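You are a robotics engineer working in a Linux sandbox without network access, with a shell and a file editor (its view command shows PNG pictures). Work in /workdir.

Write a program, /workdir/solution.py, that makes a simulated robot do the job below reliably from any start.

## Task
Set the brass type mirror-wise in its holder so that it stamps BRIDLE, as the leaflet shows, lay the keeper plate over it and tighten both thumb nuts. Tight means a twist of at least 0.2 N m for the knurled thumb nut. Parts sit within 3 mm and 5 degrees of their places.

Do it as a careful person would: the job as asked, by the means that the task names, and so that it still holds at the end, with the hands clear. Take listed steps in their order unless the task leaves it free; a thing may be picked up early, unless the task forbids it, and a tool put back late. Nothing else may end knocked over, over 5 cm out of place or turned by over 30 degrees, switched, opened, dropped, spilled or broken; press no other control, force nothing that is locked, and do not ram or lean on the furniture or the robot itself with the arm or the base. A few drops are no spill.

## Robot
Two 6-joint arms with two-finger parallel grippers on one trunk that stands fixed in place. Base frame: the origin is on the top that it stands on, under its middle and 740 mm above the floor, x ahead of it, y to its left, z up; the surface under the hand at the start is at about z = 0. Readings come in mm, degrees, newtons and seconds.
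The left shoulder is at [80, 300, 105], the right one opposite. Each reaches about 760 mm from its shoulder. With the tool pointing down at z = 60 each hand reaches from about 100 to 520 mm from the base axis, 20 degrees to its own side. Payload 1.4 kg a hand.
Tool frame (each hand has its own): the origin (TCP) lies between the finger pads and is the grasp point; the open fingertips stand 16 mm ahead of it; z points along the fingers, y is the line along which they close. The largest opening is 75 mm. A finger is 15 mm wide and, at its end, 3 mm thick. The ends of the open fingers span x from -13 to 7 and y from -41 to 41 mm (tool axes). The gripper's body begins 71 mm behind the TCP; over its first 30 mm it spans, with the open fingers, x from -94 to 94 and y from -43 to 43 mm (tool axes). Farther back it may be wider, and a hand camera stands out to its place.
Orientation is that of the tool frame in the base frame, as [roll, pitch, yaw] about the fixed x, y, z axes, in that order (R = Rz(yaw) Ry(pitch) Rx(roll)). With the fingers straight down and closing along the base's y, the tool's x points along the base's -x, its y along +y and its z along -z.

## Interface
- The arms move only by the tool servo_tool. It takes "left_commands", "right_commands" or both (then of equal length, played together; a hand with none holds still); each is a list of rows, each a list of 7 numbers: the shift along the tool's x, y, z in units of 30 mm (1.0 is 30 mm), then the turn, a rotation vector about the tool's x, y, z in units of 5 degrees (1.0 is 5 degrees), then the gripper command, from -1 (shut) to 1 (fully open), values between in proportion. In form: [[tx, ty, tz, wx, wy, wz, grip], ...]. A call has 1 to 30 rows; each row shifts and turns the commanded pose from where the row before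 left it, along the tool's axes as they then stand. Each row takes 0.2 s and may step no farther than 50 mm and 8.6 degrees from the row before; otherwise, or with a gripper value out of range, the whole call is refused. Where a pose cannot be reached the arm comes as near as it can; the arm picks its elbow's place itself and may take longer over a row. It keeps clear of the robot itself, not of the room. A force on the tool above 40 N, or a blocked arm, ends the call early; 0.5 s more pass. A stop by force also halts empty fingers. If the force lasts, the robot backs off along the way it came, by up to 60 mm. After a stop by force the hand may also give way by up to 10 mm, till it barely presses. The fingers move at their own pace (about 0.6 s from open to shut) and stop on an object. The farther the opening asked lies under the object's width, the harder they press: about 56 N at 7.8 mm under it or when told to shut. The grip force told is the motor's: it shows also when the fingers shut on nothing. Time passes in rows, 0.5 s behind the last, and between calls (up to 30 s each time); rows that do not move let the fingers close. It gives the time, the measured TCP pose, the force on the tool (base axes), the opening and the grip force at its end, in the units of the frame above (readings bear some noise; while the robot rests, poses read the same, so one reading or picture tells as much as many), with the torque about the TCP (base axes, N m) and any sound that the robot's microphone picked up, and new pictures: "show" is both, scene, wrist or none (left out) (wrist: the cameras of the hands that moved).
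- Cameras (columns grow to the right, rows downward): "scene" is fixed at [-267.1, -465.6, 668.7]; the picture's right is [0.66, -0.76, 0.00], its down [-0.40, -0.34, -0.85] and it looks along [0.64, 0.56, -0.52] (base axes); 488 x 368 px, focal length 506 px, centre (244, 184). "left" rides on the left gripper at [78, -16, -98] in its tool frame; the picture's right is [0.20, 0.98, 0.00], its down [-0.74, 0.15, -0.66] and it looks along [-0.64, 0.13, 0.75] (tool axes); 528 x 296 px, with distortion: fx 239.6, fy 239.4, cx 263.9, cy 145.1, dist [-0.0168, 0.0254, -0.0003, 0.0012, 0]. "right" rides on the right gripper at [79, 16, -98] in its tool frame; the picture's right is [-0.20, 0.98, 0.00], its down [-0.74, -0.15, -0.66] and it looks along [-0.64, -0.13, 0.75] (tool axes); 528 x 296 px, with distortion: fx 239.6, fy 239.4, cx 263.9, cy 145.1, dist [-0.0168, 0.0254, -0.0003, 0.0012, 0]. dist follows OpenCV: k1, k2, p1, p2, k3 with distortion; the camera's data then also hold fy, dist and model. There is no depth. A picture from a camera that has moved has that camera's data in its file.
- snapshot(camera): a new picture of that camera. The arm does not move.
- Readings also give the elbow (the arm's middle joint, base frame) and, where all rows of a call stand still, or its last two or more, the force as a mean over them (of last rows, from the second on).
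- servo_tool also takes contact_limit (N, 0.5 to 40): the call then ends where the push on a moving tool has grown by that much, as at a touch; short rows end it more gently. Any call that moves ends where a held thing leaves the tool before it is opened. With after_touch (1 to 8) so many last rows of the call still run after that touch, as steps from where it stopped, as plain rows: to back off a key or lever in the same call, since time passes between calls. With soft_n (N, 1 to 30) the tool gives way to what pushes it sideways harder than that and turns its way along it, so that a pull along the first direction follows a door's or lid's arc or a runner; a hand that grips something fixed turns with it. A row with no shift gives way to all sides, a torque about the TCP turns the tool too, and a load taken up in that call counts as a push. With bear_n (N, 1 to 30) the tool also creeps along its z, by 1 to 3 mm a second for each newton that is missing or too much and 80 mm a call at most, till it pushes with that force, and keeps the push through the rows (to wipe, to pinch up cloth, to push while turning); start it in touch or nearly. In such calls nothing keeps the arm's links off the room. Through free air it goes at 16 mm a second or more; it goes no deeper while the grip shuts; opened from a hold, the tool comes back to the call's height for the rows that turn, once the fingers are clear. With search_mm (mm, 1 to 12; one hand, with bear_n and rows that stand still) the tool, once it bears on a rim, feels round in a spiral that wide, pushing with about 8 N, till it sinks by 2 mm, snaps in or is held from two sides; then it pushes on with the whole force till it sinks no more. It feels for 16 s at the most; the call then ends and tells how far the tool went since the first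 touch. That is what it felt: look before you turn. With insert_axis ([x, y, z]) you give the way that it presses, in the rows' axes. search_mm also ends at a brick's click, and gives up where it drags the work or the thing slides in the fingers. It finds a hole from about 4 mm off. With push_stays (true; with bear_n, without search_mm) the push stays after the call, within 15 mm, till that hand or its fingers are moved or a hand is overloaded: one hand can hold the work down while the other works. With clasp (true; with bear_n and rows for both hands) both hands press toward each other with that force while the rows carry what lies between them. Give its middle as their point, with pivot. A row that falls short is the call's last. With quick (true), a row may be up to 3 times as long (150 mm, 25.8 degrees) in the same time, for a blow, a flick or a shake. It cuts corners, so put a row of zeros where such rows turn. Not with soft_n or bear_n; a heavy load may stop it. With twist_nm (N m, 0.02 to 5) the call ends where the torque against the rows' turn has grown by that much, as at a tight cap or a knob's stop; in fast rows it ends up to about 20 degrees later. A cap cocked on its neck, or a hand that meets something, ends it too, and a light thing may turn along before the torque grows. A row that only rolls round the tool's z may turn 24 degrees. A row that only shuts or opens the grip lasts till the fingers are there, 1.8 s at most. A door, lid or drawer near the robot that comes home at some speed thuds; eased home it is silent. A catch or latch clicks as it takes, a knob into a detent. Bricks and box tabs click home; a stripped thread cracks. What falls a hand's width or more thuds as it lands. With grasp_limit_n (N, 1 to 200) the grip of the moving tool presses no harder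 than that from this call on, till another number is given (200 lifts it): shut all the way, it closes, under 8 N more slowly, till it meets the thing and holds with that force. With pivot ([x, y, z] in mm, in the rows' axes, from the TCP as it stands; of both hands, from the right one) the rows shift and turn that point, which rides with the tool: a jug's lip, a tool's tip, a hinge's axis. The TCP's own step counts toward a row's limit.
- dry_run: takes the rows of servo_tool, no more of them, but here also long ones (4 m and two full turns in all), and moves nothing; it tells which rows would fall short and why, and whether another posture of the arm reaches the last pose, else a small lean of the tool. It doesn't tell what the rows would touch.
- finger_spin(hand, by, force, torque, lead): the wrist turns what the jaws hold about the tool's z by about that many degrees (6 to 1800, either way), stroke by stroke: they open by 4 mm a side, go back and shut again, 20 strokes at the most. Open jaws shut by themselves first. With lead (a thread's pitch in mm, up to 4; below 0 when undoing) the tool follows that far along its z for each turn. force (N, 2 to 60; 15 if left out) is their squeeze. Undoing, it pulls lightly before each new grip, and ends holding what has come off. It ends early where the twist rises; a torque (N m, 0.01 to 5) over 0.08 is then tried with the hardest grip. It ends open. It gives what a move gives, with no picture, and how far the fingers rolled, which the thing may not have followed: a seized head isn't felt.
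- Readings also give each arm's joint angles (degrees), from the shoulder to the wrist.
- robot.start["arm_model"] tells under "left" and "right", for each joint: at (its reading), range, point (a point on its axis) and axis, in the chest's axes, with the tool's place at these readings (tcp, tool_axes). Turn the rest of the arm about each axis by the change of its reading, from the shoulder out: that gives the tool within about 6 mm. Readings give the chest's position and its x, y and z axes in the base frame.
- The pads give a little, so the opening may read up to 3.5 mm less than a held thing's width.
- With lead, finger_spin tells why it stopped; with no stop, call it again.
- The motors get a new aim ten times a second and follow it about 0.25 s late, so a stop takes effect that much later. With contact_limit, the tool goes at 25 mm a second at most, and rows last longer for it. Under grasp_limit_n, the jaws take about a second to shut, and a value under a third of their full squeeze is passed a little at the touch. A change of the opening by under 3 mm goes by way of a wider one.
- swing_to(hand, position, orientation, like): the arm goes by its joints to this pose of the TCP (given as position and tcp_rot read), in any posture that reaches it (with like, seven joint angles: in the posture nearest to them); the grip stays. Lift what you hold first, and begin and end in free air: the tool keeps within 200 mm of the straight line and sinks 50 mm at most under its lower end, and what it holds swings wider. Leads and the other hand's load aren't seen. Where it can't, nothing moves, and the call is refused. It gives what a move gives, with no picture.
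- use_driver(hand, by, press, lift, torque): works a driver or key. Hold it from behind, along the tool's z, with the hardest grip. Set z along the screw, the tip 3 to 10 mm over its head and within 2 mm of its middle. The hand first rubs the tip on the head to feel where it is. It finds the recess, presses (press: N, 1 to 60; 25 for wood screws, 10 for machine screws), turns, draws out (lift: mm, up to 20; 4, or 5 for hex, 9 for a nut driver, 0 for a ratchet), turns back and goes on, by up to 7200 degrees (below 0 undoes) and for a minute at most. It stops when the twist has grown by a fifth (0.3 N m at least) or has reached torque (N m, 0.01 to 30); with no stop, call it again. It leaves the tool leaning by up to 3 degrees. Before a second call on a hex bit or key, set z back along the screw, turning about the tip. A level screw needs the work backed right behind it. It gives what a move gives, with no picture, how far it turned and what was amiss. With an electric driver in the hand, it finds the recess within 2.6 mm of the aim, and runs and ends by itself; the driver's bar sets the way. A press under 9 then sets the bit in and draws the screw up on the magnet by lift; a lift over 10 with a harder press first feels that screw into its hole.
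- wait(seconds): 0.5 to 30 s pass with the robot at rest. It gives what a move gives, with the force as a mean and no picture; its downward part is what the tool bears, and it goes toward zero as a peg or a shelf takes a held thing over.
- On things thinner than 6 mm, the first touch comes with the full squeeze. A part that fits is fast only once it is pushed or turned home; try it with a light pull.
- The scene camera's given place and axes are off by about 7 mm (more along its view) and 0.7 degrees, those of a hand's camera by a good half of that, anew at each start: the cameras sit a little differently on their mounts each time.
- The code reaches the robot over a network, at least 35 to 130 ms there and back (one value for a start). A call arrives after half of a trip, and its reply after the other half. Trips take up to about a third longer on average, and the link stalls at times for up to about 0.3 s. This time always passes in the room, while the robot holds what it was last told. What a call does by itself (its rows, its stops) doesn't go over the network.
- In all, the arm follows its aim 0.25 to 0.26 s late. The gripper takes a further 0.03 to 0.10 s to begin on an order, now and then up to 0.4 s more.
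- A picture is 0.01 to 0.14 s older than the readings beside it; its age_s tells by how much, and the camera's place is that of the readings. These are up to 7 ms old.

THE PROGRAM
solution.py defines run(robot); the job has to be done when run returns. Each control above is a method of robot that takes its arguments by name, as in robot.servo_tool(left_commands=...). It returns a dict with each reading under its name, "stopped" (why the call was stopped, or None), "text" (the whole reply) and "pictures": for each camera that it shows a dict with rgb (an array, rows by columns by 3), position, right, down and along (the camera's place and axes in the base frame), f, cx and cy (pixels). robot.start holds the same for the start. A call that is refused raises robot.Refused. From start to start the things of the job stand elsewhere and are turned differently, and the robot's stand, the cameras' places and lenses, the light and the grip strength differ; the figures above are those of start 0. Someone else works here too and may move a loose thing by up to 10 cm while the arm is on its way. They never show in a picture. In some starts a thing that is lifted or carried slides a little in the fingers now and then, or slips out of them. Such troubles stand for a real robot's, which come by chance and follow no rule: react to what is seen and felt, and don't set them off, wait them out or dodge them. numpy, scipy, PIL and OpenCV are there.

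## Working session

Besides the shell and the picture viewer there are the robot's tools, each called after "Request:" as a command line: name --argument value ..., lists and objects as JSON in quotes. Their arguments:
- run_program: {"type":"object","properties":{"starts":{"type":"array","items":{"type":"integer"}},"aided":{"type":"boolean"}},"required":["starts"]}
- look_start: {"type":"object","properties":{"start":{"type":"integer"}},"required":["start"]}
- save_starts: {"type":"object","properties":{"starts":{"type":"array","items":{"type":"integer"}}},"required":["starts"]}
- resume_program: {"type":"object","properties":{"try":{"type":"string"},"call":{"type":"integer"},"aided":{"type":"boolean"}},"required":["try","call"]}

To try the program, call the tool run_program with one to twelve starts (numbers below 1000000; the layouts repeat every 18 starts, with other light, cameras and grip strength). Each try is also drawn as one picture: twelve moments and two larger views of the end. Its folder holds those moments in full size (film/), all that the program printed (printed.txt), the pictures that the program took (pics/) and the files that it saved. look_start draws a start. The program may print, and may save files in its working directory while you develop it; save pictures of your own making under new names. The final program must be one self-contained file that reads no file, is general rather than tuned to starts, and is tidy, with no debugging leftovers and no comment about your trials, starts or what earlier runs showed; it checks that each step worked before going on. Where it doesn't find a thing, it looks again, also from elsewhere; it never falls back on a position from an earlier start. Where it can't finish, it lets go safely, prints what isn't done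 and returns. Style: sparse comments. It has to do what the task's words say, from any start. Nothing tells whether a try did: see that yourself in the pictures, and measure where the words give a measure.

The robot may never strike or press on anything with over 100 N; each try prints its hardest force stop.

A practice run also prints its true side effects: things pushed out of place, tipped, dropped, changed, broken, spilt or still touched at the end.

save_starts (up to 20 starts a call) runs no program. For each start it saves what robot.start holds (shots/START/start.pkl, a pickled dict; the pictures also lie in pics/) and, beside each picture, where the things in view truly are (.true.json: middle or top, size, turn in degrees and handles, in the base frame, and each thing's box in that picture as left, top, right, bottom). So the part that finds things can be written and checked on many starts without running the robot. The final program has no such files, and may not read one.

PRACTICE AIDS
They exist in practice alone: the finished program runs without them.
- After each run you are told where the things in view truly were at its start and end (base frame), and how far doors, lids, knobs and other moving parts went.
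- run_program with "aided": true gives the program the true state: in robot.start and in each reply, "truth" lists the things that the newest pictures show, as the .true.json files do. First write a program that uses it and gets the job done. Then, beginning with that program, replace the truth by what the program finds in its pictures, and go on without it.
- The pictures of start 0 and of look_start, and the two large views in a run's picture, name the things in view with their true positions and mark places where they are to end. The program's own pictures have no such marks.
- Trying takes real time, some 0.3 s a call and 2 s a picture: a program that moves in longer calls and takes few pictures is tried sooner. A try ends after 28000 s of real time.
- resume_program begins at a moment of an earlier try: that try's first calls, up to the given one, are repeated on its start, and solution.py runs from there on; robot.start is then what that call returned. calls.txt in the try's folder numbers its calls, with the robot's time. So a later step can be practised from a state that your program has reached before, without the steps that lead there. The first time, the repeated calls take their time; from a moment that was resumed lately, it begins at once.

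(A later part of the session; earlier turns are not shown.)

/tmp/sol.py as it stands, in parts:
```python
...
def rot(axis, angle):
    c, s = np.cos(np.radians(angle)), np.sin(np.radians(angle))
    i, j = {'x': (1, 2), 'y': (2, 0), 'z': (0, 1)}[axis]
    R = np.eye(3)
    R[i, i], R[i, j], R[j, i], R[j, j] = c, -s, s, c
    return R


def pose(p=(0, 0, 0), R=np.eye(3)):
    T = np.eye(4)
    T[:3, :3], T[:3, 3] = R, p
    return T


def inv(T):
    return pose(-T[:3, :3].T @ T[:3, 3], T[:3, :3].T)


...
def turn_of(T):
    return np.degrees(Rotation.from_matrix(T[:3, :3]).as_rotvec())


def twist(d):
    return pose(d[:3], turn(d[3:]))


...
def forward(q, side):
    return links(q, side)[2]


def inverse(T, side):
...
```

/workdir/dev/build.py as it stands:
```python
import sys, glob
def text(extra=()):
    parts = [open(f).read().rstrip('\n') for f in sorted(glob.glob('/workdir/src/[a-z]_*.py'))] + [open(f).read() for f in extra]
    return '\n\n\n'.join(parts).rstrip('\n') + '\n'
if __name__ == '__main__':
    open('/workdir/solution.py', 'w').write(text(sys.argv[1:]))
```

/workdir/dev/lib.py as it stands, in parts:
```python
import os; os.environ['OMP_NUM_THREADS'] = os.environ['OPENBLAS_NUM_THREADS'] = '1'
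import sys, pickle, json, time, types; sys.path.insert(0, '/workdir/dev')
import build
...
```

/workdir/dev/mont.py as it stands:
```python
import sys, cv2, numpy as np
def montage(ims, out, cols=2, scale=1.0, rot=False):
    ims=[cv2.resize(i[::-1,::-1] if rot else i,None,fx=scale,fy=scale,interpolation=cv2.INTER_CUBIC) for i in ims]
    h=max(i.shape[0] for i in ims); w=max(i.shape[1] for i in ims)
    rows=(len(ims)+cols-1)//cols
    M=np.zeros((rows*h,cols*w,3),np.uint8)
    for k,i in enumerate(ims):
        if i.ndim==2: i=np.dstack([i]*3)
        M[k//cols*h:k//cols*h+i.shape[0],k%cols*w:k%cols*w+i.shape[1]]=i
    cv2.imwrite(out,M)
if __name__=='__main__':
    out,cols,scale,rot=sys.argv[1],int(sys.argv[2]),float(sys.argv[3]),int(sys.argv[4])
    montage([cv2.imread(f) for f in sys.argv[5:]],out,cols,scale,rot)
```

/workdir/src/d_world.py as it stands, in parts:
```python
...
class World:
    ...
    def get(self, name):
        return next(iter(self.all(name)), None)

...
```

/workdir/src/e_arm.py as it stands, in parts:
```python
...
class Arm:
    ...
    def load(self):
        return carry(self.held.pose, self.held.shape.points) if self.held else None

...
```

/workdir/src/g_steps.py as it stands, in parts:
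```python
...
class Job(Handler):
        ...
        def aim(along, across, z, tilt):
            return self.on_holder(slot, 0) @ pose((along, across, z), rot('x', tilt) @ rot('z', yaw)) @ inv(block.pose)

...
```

```bash
cd /workdir; cut -c1-220 runs/011_start0/printed.txt | head -110; cut -c1-250 runs/011_start2/printed.txt | head -50
```

```text
  [0] pic 1 l 0.5s 
  [0] pic 2 r 0.5s 
  [5] pic 3 r 1.7s holder 0.9,-2.0,-0.5,1 | leaflet@534,135,-90 | E 0.1,-2.5,-0.1,1 | L 1.5,-2.7,-0.1,0 | nut -0.2,-1.5,-0.2,0 hints [('block', [494.0, 309.0])]
  [7] pic 4 r 0.7s B 3.3,-6.6,-0.1,1 hints [('block', [494.0, 309.0]), ('block', [408.0, 371.0]), ('block', [263.0, 429.0])]
  [9] pic 5 r 0.5s leaflet@534,136,-90 | I -2.0,-1.8,-0.1,1 hints [('block', [494.0, 309.0]), ('block', [408.0, 371.0]), ('block', [263.0, 429.0])]
  [12] pic 6 l 0.5s P 3.7,5.6,-0.1,3 | D 6.0,14.6,-0.1,3 hints [('block', [494.0, 309.0]), ('block', [408.0, 371.0])]
  [14] pic 7 l 0.4s holder 0.7,-1.8,-0.5,1 | L 2.2,-3.4,-0.1,1 | B 3.0,-5.9,-0.0,1 hints [('block', [494.0, 309.0]), ('block', [408.0, 371.0])]
  [16] pic 8 l 1.0s leaflet@536,138,-90 | E 2.4,-0.5,-0.2,0 | B 2.7,-2.5,-0.1,0 | D 4.9,5.9,-0.2,0 | plate 2.2,0.2,-0.3,0 | T 3.9,3.1,-0.1,-0 | R 5.4,2.8,-0.1,-0 hints [('nut', [368.0, 90.0])]
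  [19] pic 9 r 0.4s holder 2.1,-0.0,-0.4,0 | I 0.5,-1.0,-0.1,0 | plate 1.6,0.4,-0.4,-0 | nut 0.3,-0.9,-0.2,0 hints [('nut', [368.0, 90.0]), ('block', [280.0, -174.0])]
== checkpoint 19 
[19] choose_grasp 
[19] pick B left at [239.5  24.1] grasp [0. 0. 0.] cost 0
  [22] pic 10 l 0.2s holder 2.1,-0.0,-0.4,0 | E 1.8,0.0,-0.0,0 | L 2.3,-0.5,-0.2,-0 | B 1.7,-1.4,-0.0,0 | plate 1.7,0.1,-0.5,-0 hints [('nut', [368.0, 90.0]), ('block', [280.0, -174.0])]
    [23] move [ -1.8    0.02 -36.82   0.28   0.35  -0.02] -> [-1.7   1.29 -2.95  0.21  0.3  -0.2 ] F [-0.4 -0.2  0.8] {'contact_limit': 22}
    [24] move [-1.7   1.29 -7.95  0.21  0.3  -0.2 ] -> [-0.58 -1.06 -0.2  -0.02 -0.03 -0.19] F [-0.6 -0.6 -0.2] 
    [25] move [-0.58 -1.06 -0.2  -0.02 -0.03 -0.19] -> [ 0.49 -0.91  1.17 -0.22 -0.13 -0.09] F [ 0.   1.7 -0.2] 
    [27] move [ 0.    0.   56.01  0.    0.    0.  ] -> [ 0.8  -1.96  5.88 -0.73 -0.68 -0.17] F [-0.9 -1.1 -2.4] 
    [28] move [0.   0.   6.17 0.   0.   0.  ] -> [-0.63  1.83  0.34  0.11  0.16  0.1 ] F [-0.9  0.4 -1.8] 
  [30] pic 11 l 0.3s holder 2.1,0.2,-0.4,0 | leaflet@536,136,-89 | L 2.5,-0.3,-0.3,-0 | B* 2.6,-0.1,-0.4,0 | plate 1.7,0.0,-0.5,-0 hints [('block', [280.0, -174.0])]
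    [31] move [ 2.51  1.86 -7.63  0.74 -0.6   0.06] -> [ 0.03  0.52 -2.55  0.03 -0.03  0.07] F [ 0.   0.6 -2.1] 
    [32] move [ 0.03  0.52 -2.55  0.03 -0.03  0.07] -> [ 0.53  0.53  1.51 -0.07 -0.22 -0.03] F [ 1.5 -1.1 -0.3] 
    [33] move [  0.56   0.53 -19.29  -0.07  -0.22  -0.03] -> [-1.27  0.18 -1.44 -0.09  0.28  0.06] F [ 1.3 -0.5 -1.1] {'contact_limit': 22}
  [34] pic 12 l 0.3s holder 2.1,0.3,-0.4,0 | leaflet@535,136,-89 | L 2.5,-0.2,-0.3,-0 | B* 2.1,-0.2,-1.0,0 | plate 1.7,-0.0,-0.5,0 hints [('block', [280.0, -174.0])]
    [35] move [-0.88 -0.89 -8.83  0.23 -0.06 -0.04] -> [-0.57 -0.46 -1.23  0.22  0.05  0.05] F [ 0.6 -0.5 -2.4] 
    [36] press -> B [45.79  2.92 17.52] rot [2.12 1.01 0.2 ] F [-1.6  1.9  2.6] M [ 0.01 -0.07 -0.06] 
    [38] move [-1.9  -0.11 32.86 -1.12 -2.09 -0.12] -> [ 0.88 -2.74  9.71 -0.55 -1.15 -0.14] F [ 0.1  0.1 -2.2] 
    [39] move [ 0.88 -2.74  9.71 -0.55 -1.15 -0.14] -> [-0.66 -0.36 -2.73  0.39  0.28  0.03] F [ 2.7 -1.1 -1.6] 
    [40] move [-0.66 -0.36 -2.73  0.39  0.28  0.03] -> [ 0.49  1.02 -3.38 -0.01  0.07  0.14] F [-3.   3.4 -3.8] 
    [41] move [ 0.49  1.02 -3.38 -0.01  0.07  0.14] -> [-1.09  1.02 -2.72  0.18  0.38  0.03] F [ 0.5  0.2 -1.7] 
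    [42] move [-1.09  1.02 -2.72  0.18  0.38  0.03] -> [ 0.72 -0.29  2.68 -0.11 -0.03  0.04] F [ 0.2 -0.2 -1.2] 
    [43] move [  0.75  -0.29 -18.12  -0.11  -0.03   0.04] -> [-1.17  0.81 -2.56  0.08  0.18  0.03] F [-0.4  0.2 -1.6] {'contact_limit': 22}
  [44] pic 13 l 0.2s holder 2.0,0.3,-0.3,0 | leaflet@535,136,-89 | L 2.5,-0.2,-0.3,-0 | B* 2.4,-0.9,-1.0,0 | plate 1.8,-0.1,-0.5,0 hints [('block', [280.0, -174.0])]
    [45] move [-1.21  0.83 -9.76  0.22  0.22  0.02] -> [ 1.23 -1.08  1.89 -0.17 -0.19  0.02] F [-1.2  0.8 -1.9] 
    [46] move [ 1.23 -1.08  1.89 -0.17 -0.19  0.02] -> [-1.17  0.75  0.98  0.02  0.01  0.02] F [-0.8  0.7 -2.1] 
    [47] move [-1.17  0.75  0.98  0.02  0.01  0.02] -> [-0.87  0.55  0.77  0.02  0.01  0.02] F [ 0.2 -0.5 -1.7] 
    [48] press -> B [49.53  0.16  9.1 ] rot [0.52 0.28 0.48] F [-0.3  1.2 -1.6] M [0.03 0.01 0.02] 
    [49] press -> B [52.58 -0.98  9.24] rot [-0.4   1.18  0.66] F [-0.6  2.1 -2.5] M [-0.03 -0.01 -0.06] 
    [52] move [ 0.    0.   33.05  0.    0.    0.  ] -> [ 0.06  1.13  0.63 -0.02  0.1  -0.01] F [-2.1  2.5 -1.7] 
  [53] pic 14 l 0.2s holder 2.0,0.0,-0.3,0 | leaflet@535,136,-90 | L 2.4,-0.5,-0.3,-0 | B 2.1,-0.2,0.0,-0 | plate 1.8,-0.3,-0.5,0 hints [('block', [280.0, -174.0])]
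== checkpoint 53 B
{'B': array([-0.1 , -0.05, -0.07,  0.02])}
[53] choose_grasp 
[53] pick R left at [506.06 319.69] grasp [  0. -30.   0.] cost 30
  [55] pic 15 l 0.2s holder 2.3,0.2,-0.3,-0 | leaflet@535,136,-90 | nut 2.9,0.9,-0.5,0 | R 3.5,1.2,0.2,-0 hints [('block', [280.0, -174.0])]
    [56] move [ -1.31  -0.52 -35.09  -0.13  -0.59   0.27] -> [-0.45 -0.08 -5.69  0.24  0.61  0.07] F [-1.1 -0.4  0.5] {'contact_limit': 22}
    [57] move [ -0.45  -0.08 -10.69   0.24   0.61   0.07] -> [1.05 1.07 1.78 0.2  0.01 0.19] F [-1.9  0.4 -0.7] 
    [58] move [1.05 1.07 1.78 0.2  0.01 0.19] -> [ 0.95  0.49  1.49  0.38 -0.01 -0.21] F [-1.7 -0.6  0. ] 
    [60] move [ 0.    0.   54.83  0.    0.    0.  ] -> [ 2.49 -0.12  8.69 -0.04 -1.45 -0.06] F [-1.5 -1.3 -2.5] 
    [61] move [0.   0.   9.23 0.   0.   0.  ] -> [ 0.07  0.91  0.74 -0.01  0.   -0.  ] F [-0.6 -0.3 -2. ] 
  [63] pic 16 l 0.3s holder 2.3,0.2,-0.3,-0 | leaflet@535,136,-90 | L 2.6,-0.2,-0.3,-0 | plate 2.1,-0.1,-0.6,-0 | R* 3.0,0.2,-0.3,0 hints [('block', [280.0, -174.0])]
    [64] move [-1.53 -3.17  1.28  0.45  0.29 -0.41] -> [ 0.9  -0.54  0.05  0.24  0.04  0.05] F [ 1.  -0.4 -1.8] 
    [65] move [  0.91  -0.54 -20.75   0.24   0.04   0.05] -> [-0.19 -0.08 -5.74  0.15  0.39  0.27] F [-1.1 -1.3 -1.1] {'contact_limit': 22}
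  [66] pic 17 l 0.2s holder 2.4,0.2,-0.4,-0 | leaflet@535,136,-90 | L 2.6,-0.2,-0.3,-0 | plate 2.1,-0.1,-0.5,-0 | R* 2.7,0.2,-0.0,1 hints [('block', [280.0, -174.0])]
    [67] move [ -0.25  -0.1  -13.82   0.11   0.48   0.14] -> [-0.29  0.48 -0.29 -0.03  0.07 -0.01] F [ 0.4 -0.8 -1.2] 
    [68] press -> R [30.78  5.27 18.  ] rot [ 2.36 -0.35  0.46] F [-1.2  0.4  4. ] M [ 0.13 -0.04  0.07] 
    [70] move [-4.81  3.61 32.91  0.38 -2.72 -0.7 ] -> [ 0.38  0.91  7.25 -0.17 -0.5  -0.15] F [-0.3  0.6 -2.1] 
    [71] move [ 0.38  0.91  7.25 -0.17 -0.5  -0.15] -> [ 0.6  -0.35 -0.39 -0.03  0.17  0.06] F [ 1.2 -0.9 -0.8] 
    [72] move [  0.61  -0.35 -21.19  -0.03   0.17   0.06] -> [ 0.13 -0.27 -5.53  0.19  0.66  0.26] F [ 0.4  0.1 -0.6] {'contact_limit': 22}
  [73] pic 18 l 0.3s holder 2.4,0.2,-0.4,-0 | leaflet@535,136,-90 | L 2.6,-0.2,-0.4,-0 | plate 2.1,-0.1,-0.5,-0 | R* 2.3,0.5,-0.2,1 hints [('block', [280.0, -174.0])]
    [74] move [  0.29  -0.46 -13.59   0.22   0.67   0.2 ] -> [-0.54 -0.27  0.67 -0.13 -0.08  0.06] F [ 0.2 -0.1 -1. ] 
    [75] press -> R [31.7   5.08 17.96] rot [ 1.7  -0.15  0.19] F [-2.7  1.4  4.2] M [ 0.11 -0.06  0.  ] 
    [77] move [-5.04  5.03 32.84  0.17 -3.3  -0.29] -> [-0.74  1.09  5.78  0.12 -0.66 -0.2 ] F [-0.1  0.2 -2.7] 
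    [78] move [-0.74  1.09  5.78  0.12 -0.66 -0.2 ] -> [ 1.1   0.06  1.16  0.04 -0.41  0.16] F [-1.5  0.5 -1.5] 
    [79] move [  1.1    0.06 -19.64   0.04  -0.41   0.16] -> [ 0.51 -0.26 -6.02  0.16  0.53  0.02] F [ 0.8 -0.4 -0.6] {'contact_limit': 22}
  [80] pic 19 l 0.3s holder 2.3,0.2,-0.4,0 | leaflet@535,136,-90 | L 2.6,-0.2,-0.4,-0 | plate 2.1,-0.1,-0.5,-0 | R* 2.3,-0.4,-1.1,1 hints [('block', [280.0, -174.0])]
    [81] move [  0.24  -0.49 -13.77   0.17   0.51   0.03] -> [-0.38 -0.48 -1.32 -0.14  0.52  0.05] F [ 0.5 -0.7 -1.2] 
    [82] press -> R [31.24  5.39 17.91] rot [2.12 0.07 0.09] F [-2.2  1.1  3.7] M [ 0.1  -0.04  0.01] 
    [84] move [-4.81  5.18 33.28 -0.16 -2.88 -0.09] -> [-0.6   1.88  6.16 -0.01 -0.85  0.23] F [ 2.9 -2.  -2.2] 
    [85] move [-0.6   1.88  6.16 -0.01 -0.85  0.23] -> [-0.03 -0.52 -0.46 -0.27  0.36 -0.04] F [ 1.2 -0.1 -0.9] 
    [86] move [ -0.03  -0.52 -21.26  -0.27   0.36  -0.04] -> [-0.58 -0.94 -5.24 -0.06  0.6  -0.09] F [ 0.   0.  -0.3] {'contact_limit': 22}
  [87] pic 20 l 0.2s holder 2.3,0.2,-0.4,0 | leaflet@535,136,-90 | L 2.6,-0.2,-0.4,-0 | plate 2.2,-0.1,-0.5,-0 | R* 2.3,0.4,-0.6,0 hints [('block', [280.0, -174.0])]
    [88] move [  0.22  -1.24 -12.31  -0.01   0.44  -0.11] -> [ 0.55  0.45  0.13 -0.04 -0.06 -0.02] F [ 1.8 -0.9 -0.5] 
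    [89] press -> R [31.83  5.6  17.69] rot [ 1.95 -0.45  0.23] F [-3.   2.1  3.5] M [ 0.13 -0.05  0.01] 
Traceback (most recent call last):
  File "solution.py", line 1612, in run
    job.seat_block(letter); checkpoint(job, letter)
    ~~~~~~~~~~~~~~^^^^^^^^
  File "solution.py", line 1493, in seat_block
    raise Setback(f'{block.title} did not go into the pocket')
<run_path>.Setback: the R block did not go into the pocket
calls 90 real 427s of which robot 415s
  [0] pic 1 l 0.5s 
  [0] pic 2 r 0.6s 
  [5] pic 3 r 1.8s holder 1.1,5.0,-0.5,1 | leaflet@584,94,-90 | nut -2.7,7.0,-0.2,0 hints [('block', [427.0, -105.0]), ('block', [453.0, 321.0])]
  [7] pic 4 r 0.6s I -2.5,4.5,-0.1,1 | nut -0.0,5.0,-0.2,0 hints [('block', [427.0, -105.0]), ('block', [453.0, 321.0])]
  [9] pic 5 r 0.9s holder -0.6,5.5,-0.5,1 | L -1.0,3.4,-0.1,2 hints [('block', [427.0, -105.0]), ('block', [453.0, 321.0]), ('block', [312.0, 373.0])]
  [12] pic 6 l 0.9s D 7.0,-2.2,-0.1,-2 | R -0.0,4.6,-0.1,-2 | P 2.1,4.3,-0.1,-2 hints [('block', [427.0, -105.0]), ('block', [453.0, 321.0])]
  [14] pic 7 l 0.6s nut -0.6,1.1,-0.1,0 | D 4.8,1.6,-0.1,-1 | R 1.1,4.4,-0.1,-1 | P 2.2,4.4,-0.1,-1 | T 1.2,2.0,-0.1,-1 hints [('block', [427.0, -105.0])]
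  [16] pic 8 l 0.5s  hints [('block', [427.0, -105.0])]
  [18] pic 9 l 0.6s holder 0.0,2.2,-0.6,-0 | leaflet@583,87,-90 | E -0.7,1.7,-0.1,1 hints [('block', [427.0, -105.0])]
  [20] pic 10 l 0.7s R 1.3,3.9,-0.1,-1 | P 2.2,3.8,-0.1,-1 hints [('block', [427.0, -105.0])]
== checkpoint 20 
  [22] pic 11 l 0.7s I -1.6,2.0,-0.1,-0 | nut -2.5,1.7,-0.2,0 hints [('block', [429.0, -111.0]), ('block', [323.0, -211.0])]
  [24] pic 12 l 0.6s I -1.5,1.9,-0.1,-0 | nut -2.5,1.3,-0.2,0 | B -0.7,2.3,-0.1,-1 hints [('block', [323.0, -211.0])]
[24] choose_grasp 
[24] pick B left at [ 427.28 -112.69] grasp [-24. -24. -88.] cost 35
  [26] pic 13 l 0.6s holder -0.2,2.8,-0.6,-0 | leaflet@583,87,-90 | I -1.7,1.9,-0.1,-0 | nut -2.4,1.1,-0.2,0 | E -0.8,1.9,-0.2,1 | B -1.0,2.5,-0.1,-0 hints [('block', [323.0, -211.0])]
    [27] move [-1.4  -0.74 -6.36  1.01  0.55  0.38] -> [ 1.17  0.27 -0.02 -0.01  0.15  0.1 ] F [ 2.1 -1.8 -0.4] 
    [28] move [  1.17   0.27 -37.52  -0.01   0.15   0.1 ] -> [ 0.46  0.57  3.9  -0.8  -0.43  0.09] F [ 2.7 -3.   0.8] {'contact_limit': 22}
    [30] move [ 0.    0.   27.28  0.    0.    0.  ] -> [ 2.1  -1.24  1.2  -0.29 -0.15  0.06] F [-3.   4.3 -3.3] 
    [31] move [ 0.    0.   14.27  0.    0.    0.  ] -> [-0.65 -0.95  0.46  0.17  0.07 -0.09] F [-1.7  3.9 -3.2] 
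    [32] move [0.   0.   7.34 0.   0.   0.  ] -> [ 0.07 -0.24  2.34 -0.47 -0.23  0.04] F [-2.3  3.3 -2.7] 
Traceback (most recent call last):
  File "solution.py", line 1612, in run
    job.seat_block(letter); checkpoint(job, letter)
    ~~~~~~~~~~~~~~^^^^^^^^
  File "solution.py", line 1472, in seat_block
    arm, place = self.fetch(lambda: self.block(letter), lambda: self.block_places(letter))
                 ~~~~~~~~~~^^^^^^^^^^^^^^^^^^^^^^^^^^^^^^^^^^^^^^^^^^^^^^^^^^^^^^^^^^^^^^^
  File "solution.py", line 1439, in fetch
    if not thing.hand and not self.pick(thing, *self.choose_grasp(thing, places())):
                              ~~~~~~~~~^^^^^^^^^^^^^^^^^^^^^^^^^^^^^^^^^^^^^^^^^^^^
  File "solution.py", line 1586, in g
    print(f'[{REC.n}] {name}', show(*a, **k)); t = time.time() - REC.inside; r = f(self, *a, **k); t = time.time() - REC.inside - t
                                                                                 ~^^^^^^^^^^^^^^^
  File "solution.py", line 1407, in pick
    arm.rise()
    ~~~~~~~~^^
  File "solution.py", line 1163, in rise
    self.play(self.poses_along([self.q - (0, min(missing / 6 + 1, 8), 0, 0, 0, 0)], 15))
    ~~~~~~~~~^^^^^^^^^^^^^^^^^^^^^^^^^^^^^^^^^^^^^^^^^^^^^^^^^^^^^^^^^^^^^^^^^^^^^^^^^^^
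  File "solution.py", line 1074, in play
    if self.call('servo_tool', **{self.name + '_commands': rows[first:first + 30]}, **wanted):
       ~~~~~~~~~^^^^^^^^^^^^^^^^^^^^^^^^^^^^^^^^^^^^^^^^^^^^^^^^^^^^^^^^^^^^^^^^^^^^^^^^^^^^^
  File "solution.py", line 1085, in call
    raise Setback(f'{thing.title} slipped out of the hand')
<run_path>.Setback: the B block slipped out of the hand
calls 33 real 176s of which robot 163s
```

View /workdir/runs/011_start2/film.png

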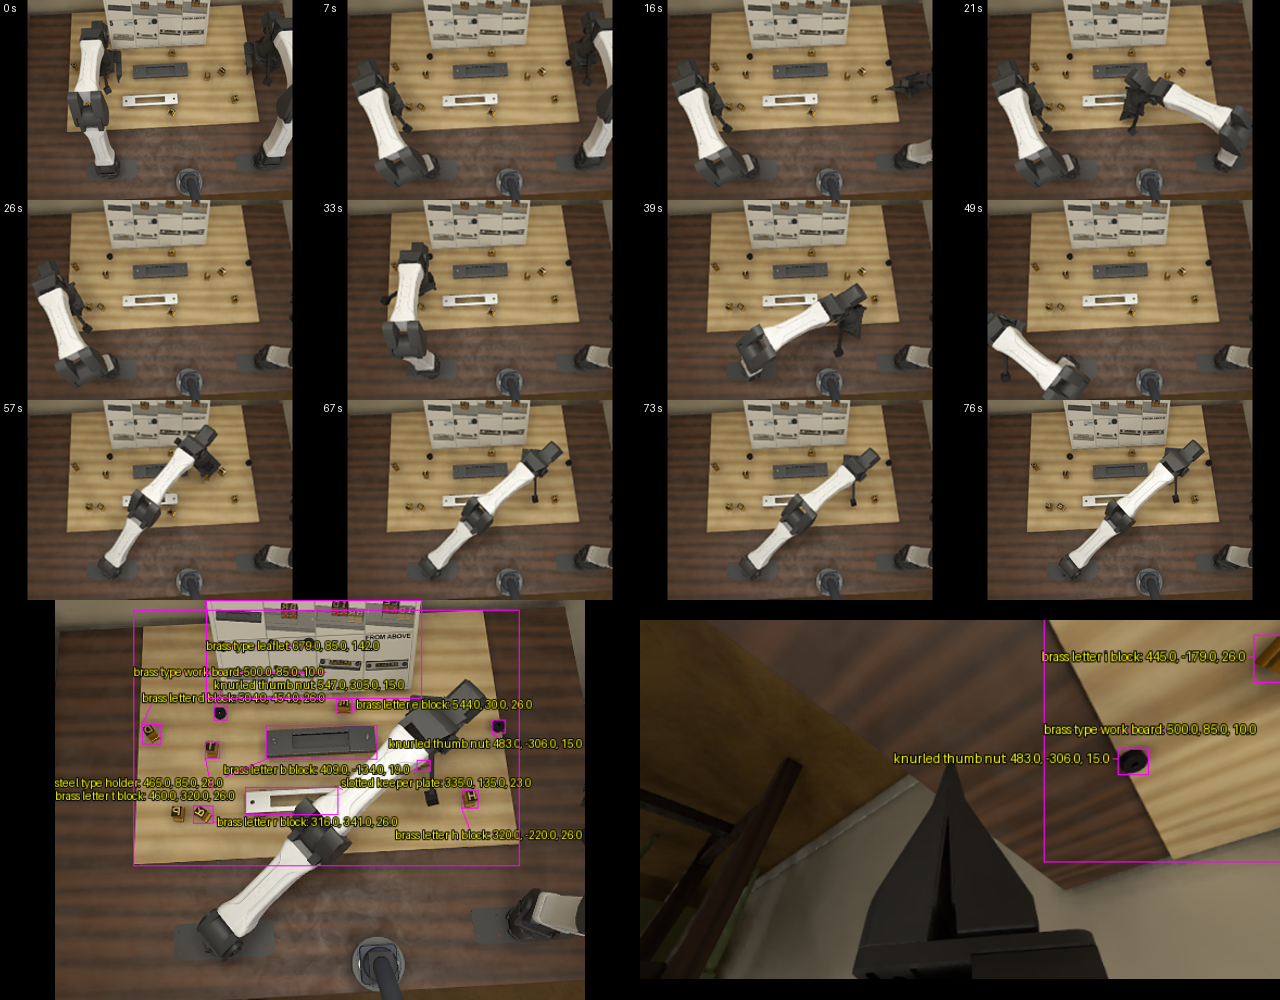

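```bash
cd /workdir/dev; cat > t11.py <<'E'
from lib import *
def log(r):
    out=[]
    with open(f'/workdir/runs/{r}/log.pkl','rb') as f:
        while True:
            try: out.append(pickle.load(f))
            except Exception: return out
def rd(r,n):
    a,b,c=r[n+'_tcp_rot']; return pose(r[n+'_position'], rot('z',c)@rot('y',b)@rot('x',a))
def jac(q,side):
    T=forward(q,side); J=np.zeros((6,6))
    for j in range(6):
        U=forward(q+1e-3*np.eye(6)[j],side); J[:3,j]=(U[:3,3]-T[:3,3])/np.radians(1e-3)/1000; J[3:,j]=turn_of(U@inv(T))/1e-3
    return J
if __name__=='__main__':
  for run in sys.argv[1:]:
    L=log(run); n='left'; aim=rd(L[0][2],n); X=[];Y=[];Q=[]
    for name,kw,r in L[1:]:
        rows=kw.get(n+'_commands')
        if not rows: continue
        for row in rows: aim=aim@twist(np.array(row[:6])*(30,30,30,5,5,5))
        T=rd(r,n); q=inverse(T,1); qc=inverse(aim,1)
        if qc is None: continue
        tau=jac(q,1).T@np.r_[r[n+'_contact_force'],r[n+'_moment']]
        X.append(np.radians(qc-q));Y.append(tau);Q.append(q)
        if len(X)%6==0: print(len(X), 'aim-read', aim[:3,3]-T[:3,3], turn_of(aim@inv(T)), 'dq', qc-q, 'tau', tau)
    X,Y,Q=map(np.array,(X,Y,Q))
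    near=np.abs(np.diff(Q,axis=0)).max(1)<8
    dX,dY=np.diff(X,axis=0)[near],np.diff(Y,axis=0)[near]
    print(run,'K',[(round(float(-(dX[:,j]@dY[:,j])/(dX[:,j]@dX[:,j])),1), round(float(np.corrcoef(dX[:,j],dY[:,j])[0,1]),2)) for j in range(6)], 'std dq', np.degrees(dX.std(0)))
E
python3 t11.py 011_start0 008_start0; python3 - <<'E'
import sys; sys.path.insert(0,'/workdir/dev')
from t11 import *
L=log('011_start2')
for i in (27,28,29,30,31,32,33):
    print(i, L[i][2]['text'][:420].replace('\n',' | ')); print()
E
```

```text
6 aim-read [ 0.01 -2.83 -0.54] [-0.02  0.13 -0.04] dq [ 0.12  0.68 -0.83  0.16 -0.09  0.12] tau [-0.31  0.03  0.09  0.07  0.12 -0.04]
12 aim-read [ 0.37  1.16 -3.68] [ 0.39  0.17 -0.  ] dq [-0.13  0.45  0.28 -0.31  0.11 -0.13] tau [ 0.13 -0.2  -0.13  0.05 -0.11  0.01]
18 aim-read [2.3  0.82 2.84] [ 0.21 -0.83 -0.13] dq [-0.01 -0.23 -0.18 -0.12  0.65 -0.23] tau [-0.09  0.94  0.94  0.35 -0.09  0.04]
24 aim-read [ 1.74  0.48 -0.33] [ 0.32 -0.87 -0.06] dq [ 0.12 -0.22  0.56 -0.83  0.79 -0.05] tau [ 0.05  0.91  0.4  -0.18 -0.12 -0.01]
30 aim-read [ 1.33 -0.67 -0.94] [ 0.21 -0.51  0.12] dq [ 0.15  0.1   0.14 -0.51  0.5   0.2 ] tau [-0.18  0.66  0.37 -0.06  0.02 -0.01]
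36 aim-read [0.4  0.69 3.45] [ 0.04 -0.53  0.26] dq [ 0.03 -0.45 -0.02  0.09  0.39  0.24] tau [ 0.15  0.64  0.3  -0.11 -0.13 -0.02]
42 aim-read [-0.3  -1.82  2.62] [-0.09 -0.26  0.01] dq [ 0.25 -0.03 -0.54  0.32  0.1   0.25] tau [-0.51  0.28  0.33  0.16  0.18  0.05]
48 aim-read [ 0.73 -0.73 -0.55] [ 0.38 -0.01  0.12] dq [ 0.28  0.07 -0.   -0.21  0.51  0.22] tau [-0.17  0.17  0.33  0.18  0.04 -0.02]
54 aim-read [ 2.54 -2.68  1.96] [-0.38 -0.81 -0.03] dq [ 0.21 -0.1  -0.08 -0.8   0.04  0.2 ] tau [ 0.66  0.47  0.52  0.22 -0.25  0.08]
60 aim-read [ 2.31 -2.16  7.43] [-0.57 -1.17 -0.38] dq [ 0.1  -0.55 -0.67  0.04 -0.15 -0.27] tau [ 0.09  0.28 -0.15 -0.31 -0.03 -0.05]
66 aim-read [ 0.95 -2.43  7.15] [-0.35 -1.25 -0.36] dq [ 0.33 -0.83 -0.28 -0.13  0.16 -0.09] tau [-0.05  1.03  0.88  0.2   0.13  0.01]
72 aim-read [ 2.86 -3.4   0.42] [-0.37 -0.69 -0.1 ] dq [ 0.26  0.17 -0.16 -0.89 -0.02  0.19] tau [-0.37  0.94  0.85  0.2   0.27 -0.02]
78 aim-read [ -1.25  -2.83 -10.99] [-0.23  1.15 -0.32] dq [ 0.15  1.42  0.54 -1.   -0.69  0.04] tau [-0.17 -1.2   0.    0.67  0.08  0.1 ]
011_start0 K [(13.2, -0.1), (50.3, -0.79), (17.2, -0.17), (21.6, -0.29), (4.4, -0.22), (2.6, -0.11)] std dq [0.14 0.72 0.39 0.36 0.43 0.17]
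6 aim-read [-0.43 -2.1  -0.71] [-0.11  0.37  0.06] dq [ 0.03  0.45 -0.42 -0.05 -0.33  0.23] tau [-0.36 -0.03 -0.02  0.01  0.13 -0.01]
12 aim-read [ 0.06 -0.6   0.85] [-0.02  0.16 -0.1 ] dq [-0.02  0.17 -0.38  0.3  -0.14 -0.11] tau [ 0.13 -0.02 -0.01  0.04 -0.05 -0.02]
18 aim-read [0.1  0.12 2.83] [-0.12 -0.2  -0.16] dq [-0.   -0.22 -0.3   0.29  0.02 -0.16] tau [ 0.07  0.47  0.15 -0.17 -0.08  0.01]
24 aim-read [ 1.99 -0.84  7.28] [-0.2  -1.3  -0.05] dq [ 0.17 -0.83 -0.31 -0.04  0.62  0.09] tau [ 0.06  0.86  0.61  0.07 -0.12  0.01]
30 aim-read [ 0.35 -1.15  2.72] [-0.01 -0.15  0.06] dq [ 0.12  0.1  -0.78  0.55  0.09  0.18] tau [ 0.19  0.99  0.58 -0.05 -0.16  0.  ]
36 aim-read [ 0.2  -1.4  -3.05] [-0.18 -0.5   0.16] dq [ 0.18 -0.22  1.04 -1.33  0.16  0.34] tau [ 0.23 -1.52 -1.24 -0.26 -0.06 -0.01]
008_start0 K [(-24.8, 0.15), (8.3, 0.0), (78.7, -0.71), (-25.7, 0.3), (22.1, -0.23), (4.9, -0.1)] std dq [0.09 0.18 0.27 0.22 0.06 0.07]
27 time_s: 69.0 | left_position: [417.8, -131.3, 92.1] | left_tcp_rot: [-176.4, 33.5, 172.3] | left_contact_force: [2.1, -1.8, -0.4] | left_moment: [-0.01, 0.01, -0.03] | left_gripper_width: 38.0 | left_finger_force: 0.1 | left_joint angles: [53.6, 54.9, 0.0, 34.2, 63.7, 110.6, 39.8] | left_elbow: [199.8, 111.0, 256.3] | right_position: [264.6, -391.9, 165.5] | right_tcp_rot: [179.8, 8.5, 154.7] | right_contact_force: [0.9, 0.3, 0.7] | right_m

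28 time_s: 71.1 | left_position: [418.1, -131.7, 50.3] | left_tcp_rot: [-177.2, 32.8, 171.9] | left_contact_force: [2.7, -3.0, 0.8] | left_moment: [0.03, 0.08, -0.06] | left_gripper_width: 38.0 | left_finger_force: 0.1 | left_joint angles: [53.6, 53.6, 0.0, 46.0, 54.1, 110.6, 39.8] | left_elbow: [196.7, 112.8, 263.6] | right_position: [264.6, -391.8, 165.5] | right_tcp_rot: [179.8, 8.5, 154.8] | right_contact_force: [0.9, -0.7, -0.1] | right_m

29 time_s: 72.7 | left_position: [418.7, -130.4, 48.9] | left_tcp_rot: [-177.1, 32.9, 172.0] | left_contact_force: [0.9, -1.4, 0.8] | left_mean force: [1.11, -1.96, 0.25] | left_moment: [0.0, -0.01, -0.03] | left_gripper_width: 19.6 | left_finger_force: 50.5 | left_joint angles: [53.5, 53.2, 0.0, 47.0, 53.4, 110.6, 39.8] | left_elbow: [201.0, 115.7, 265.0] | right_position: [264.6, -391.9, 165.5] | right_tcp_rot: [179.8, 8.5, 154.8] | right_co

30 time_s: 73.7 | left_position: [416.8, -129.2, 74.9] | left_tcp_rot: [-177.4, 32.7, 171.8] | left_contact_force: [-3.0, 4.3, -3.3] | left_moment: [-0.02, -0.02, 0.0] | left_gripper_width: 19.6 | left_finger_force: 50.9 | left_joint angles: [53.6, 54.1, 0.0, 39.4, 60.4, 110.6, 39.8] | left_elbow: [198.7, 111.9, 259.8] | right_position: [264.5, -391.9, 165.5] | right_tcp_rot: [179.8, 8.5, 154.8] | right_contact_force: [0.2, -0.3, -0.3] | right

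31 time_s: 74.4 | left_position: [417.6, -128.2, 88.8] | left_tcp_rot: [-177.2, 32.8, 172.0] | left_contact_force: [-1.7, 3.9, -3.2] | left_moment: [-0.04, -0.01, 0.04] | left_gripper_width: 19.6 | left_finger_force: 51.1 | left_joint angles: [53.4, 55.3, 0.0, 33.8, 64.5, 110.6, 39.7] | left_elbow: [202.5, 111.5, 256.4] | right_position: [264.5, -391.8, 165.5] | right_tcp_rot: [179.8, 8.5, 154.8] | right_contact_force: [0.1, -0.1, 0.1] | right

32 time_s: 75.2 | left_position: [417.6, -128.0, 93.7] | left_tcp_rot: [-177.7, 32.5, 171.7] | left_contact_force: [-2.3, 3.3, -2.7] | left_moment: [0.02, 0.01, 0.01] | left_gripper_width: 19.6 | left_finger_force: 51.1 | left_joint angles: [53.4, 57.7, 0.0, 28.0, 68.5, 110.6, 39.7] | left_elbow: [207.1, 104.2, 245.8] | right_position: [264.5, -391.9, 165.5] | right_tcp_rot: [179.8, 8.5, 154.8] | right_contact_force: [0.2, -0.4, 0.5] | right_m

33 time_s: 76.3 | left_position: [417.5, -129.2, 121.3] | left_tcp_rot: [-175.2, 34.2, 172.9] | left_contact_force: [-2.4, 3.2, -1.3] | left_moment: [-0.05, -0.02, 0.01] | left_gripper_width: 0.0 | left_finger_force: 39.5 | left_joint angles: [53.4, 56.7, 0.0, 24.2, 70.6, 110.3, 39.7] | left_elbow: [204.4, 106.4, 251.5] | right_position: [264.6, -391.7, 165.5] | right_tcp_rot: [179.8, 8.5, 154.8] | right_contact_force: [-0.1, 0.1, -0.6] | righ
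```

```bash
cd /workdir/dev; python3 - <<'E'
from t11 import *
for K in ([80,80,80,40,10,10],[80,80,80,10,10,10]):
  for q in ([36.8,37.2,61,79,89,-51],[31,55,50,62,70,-60],[28,25,85,70,90,110]):
    J=jac(np.array(q,float),1); C=J@np.diag(1/np.array(K))@J.T
    print(K,q,forward(np.array(q,float),1)[:3,3]); print(C[:3,:3]*1000, np.degrees(C[3:,:3]).ravel())
L=log('011_start0'); n='left'; aim=rd(L[0][2],n)
for i,(name,kw,r) in enumerate(L[1:],1):
    for row in kw.get(n+'_commands') or []: aim=aim@twist(np.array(row[:6])*(30,30,30,5,5,5))
    T=rd(r,n); q=inverse(T,1); qc=inverse(aim,1)
    if i in (35,36,37,47,48,49,50,67,68,69,74,75,76,81,82,88,89): print(i, 'dq',qc-q,'tau',jac(q,1).T@np.r_[r[n+'_contact_force'],r[n+'_moment']], q)
E
```

```text
[80, 80, 80, 40, 10, 10] [36.8, 37.2, 61, 79, 89, -51] [410.87  76.59  97.79]
[[3.11 1.33 0.78]
 [1.33 4.09 0.07]
 [0.78 0.07 2.74]] [ 0.22  0.8  -0.11 -0.67 -0.22 -0.45 -0.06  0.28  0.  ]
[80, 80, 80, 40, 10, 10] [31, 55, 50, 62, 70, -60] [496.36  13.23   8.95]
[[ 3.78  1.82  1.26]
 [ 1.82  5.04 -1.16]
 [ 1.26 -1.16  4.24]] [ 0.18  0.84 -0.41 -0.8  -0.14 -0.47  0.09  0.51 -0.03]
[80, 80, 80, 40, 10, 10] [28, 25, 85, 70, 90, 110] [391.44  76.94  76.55]
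[[ 3.25  1.07  0.66]
 [ 1.07  4.05 -1.13]
 [ 0.66 -1.13  2.84]] [ 0.16  0.87 -0.44 -0.64 -0.16 -0.31  0.41  0.2   0.  ]
[80, 80, 80, 10, 10, 10] [36.8, 37.2, 61, 79, 89, -51] [410.87  76.59  97.79]
[[ 5.92 -0.78  0.55]
 [-0.78  5.66  0.25]
 [ 0.55  0.25  2.76]] [-0.28  1.17 -0.07 -1.34  0.28 -0.4  -0.06  0.28  0.  ]
[80, 80, 80, 10, 10, 10] [31, 55, 50, 62, 70, -60] [496.36  13.23   8.95]
[[ 7.   -0.12  1.78]
 [-0.12  6.2  -1.47]
 [ 1.78 -1.47  4.32]] [-0.28  1.12 -0.49 -1.56  0.32 -0.59  0.09  0.51 -0.03]
[80, 80, 80, 10, 10, 10] [28, 25, 85, 70, 90, 110] [391.44  76.94  76.55]
[[ 6.63 -0.73  0.9 ]
 [-0.73  5.01 -1.26]
 [ 0.9  -1.26  2.86]] [-0.26  1.09 -0.47 -1.45  0.26 -0.37  0.41  0.2   0.  ]
35 dq [ 0.12 -0.22  0.56 -0.83  0.79 -0.05] tau [ 0.05  0.91  0.4  -0.18 -0.12 -0.01] [ 37.27  31.67  78.04  62.95  92.41 -50.6 ]
36 dq [-0.02  1.62  0.14 -1.2  -1.33 -0.28] tau [-0.26 -0.96 -0.04  0.56  0.24 -0.  ] [ 36.9   35.32  73.83  66.57  91.56 -50.7 ]
37 dq [-0.12  0.41 -0.19 -0.17  0.19 -0.11] tau [ 0.3  -0.84 -1.14 -0.63 -0.04 -0.12] [ 37.12  34.68  74.55  65.93  92.16 -50.61]
47 dq [ 0.03 -0.45 -0.02  0.09  0.39  0.24] tau [ 0.15  0.64  0.3  -0.11 -0.13 -0.02] [ 37.51  32.23  77.63  63.08  92.61 -50.39]
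48 dq [ 0.    0.1  -0.06 -0.2  -0.17 -0.23] tau [-0.38  0.71  0.66  0.24  0.1   0.03] [ 36.9   36.69  73.32  66.64  90.04 -50.45]
49 dq [ 0.78  0.12 -0.71 -0.86 -0.32  0.36] tau [-0.54  1.06  1.02  0.35  0.11 -0.03] [ 37.37  38.46  70.52  68.95  90.18 -49.81]
50 dq [ 0.37 -0.18 -0.3  -0.27  0.13  0.38] tau [-0.2   0.41 -0.05 -0.3   0.04 -0.03] [ 37.28  38.39  70.58  68.96  90.18 -49.9 ]
67 dq [ 0.14 -0.08 -0.02 -0.78 -0.03  0.12] tau [ 0.2   0.43  0.17 -0.09 -0.03 -0.01] [ 23.46  16.09 100.07  44.33  64.55 -62.48]
68 dq [ 0.17  2.02 -0.23 -0.2  -0.73 -0.22] tau [ 0.02 -1.48 -0.81  0.1  -0.04  0.07] [ 23.15  19.36  96.76  46.48  63.15 -61.91]
69 dq [ 0.29 -0.08  0.16 -1.   -0.04  0.01] tau [-0.14  0.11  0.09  0.01  0.12 -0.01] [ 23.    19.35  96.53  46.74  63.15 -61.79]
74 dq [ 0.22  0.07 -0.43 -0.46 -0.17  0.22] tau [-0.03  0.36  0.23 -0.    0.07  0.01] [ 23.31  16.35  99.91  44.55  64.5  -62.75]
75 dq [ 0.18  1.39  0.54 -1.04 -0.74  0.06] tau [ 0.03 -1.51 -0.38  0.5  -0.04  0.07] [ 23.2   20.17  95.53  47.72  63.   -62.17]
76 dq [ 0.31  0.08 -0.24 -0.65 -0.18  0.21] tau [-0.07  0.72  0.85  0.4   0.11  0.07] [ 23.11  20.16  95.29  47.97  63.   -62.16]
81 dq [ 0.3   0.21 -0.32 -0.72  0.09  0.2 ] tau [ 0.13  0.5   0.22 -0.03  0.01  0.02] [ 23.41  15.73 100.29  44.28  64.71 -62.71]
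82 dq [ 0.13  1.79  0.27 -0.92 -0.87  0.12] tau [ 0.03 -1.33 -0.39  0.4  -0.04  0.07] [ 23.32  19.92  95.84  47.45  63.31 -62.25]
88 dq [ 0.09 -0.14  0.05 -1.01 -0.29  0.18] tau [-0.01  0.18 -0.36 -0.38  0.01 -0.06] [ 23.45  16.16 100.03  44.55  64.44 -62.51]
89 dq [ 0.15  1.42  0.54 -1.   -0.69  0.04] tau [-0.17 -1.2   0.    0.67  0.08  0.1 ] [ 23.09  20.02  95.87  47.27  62.77 -62.21]
```

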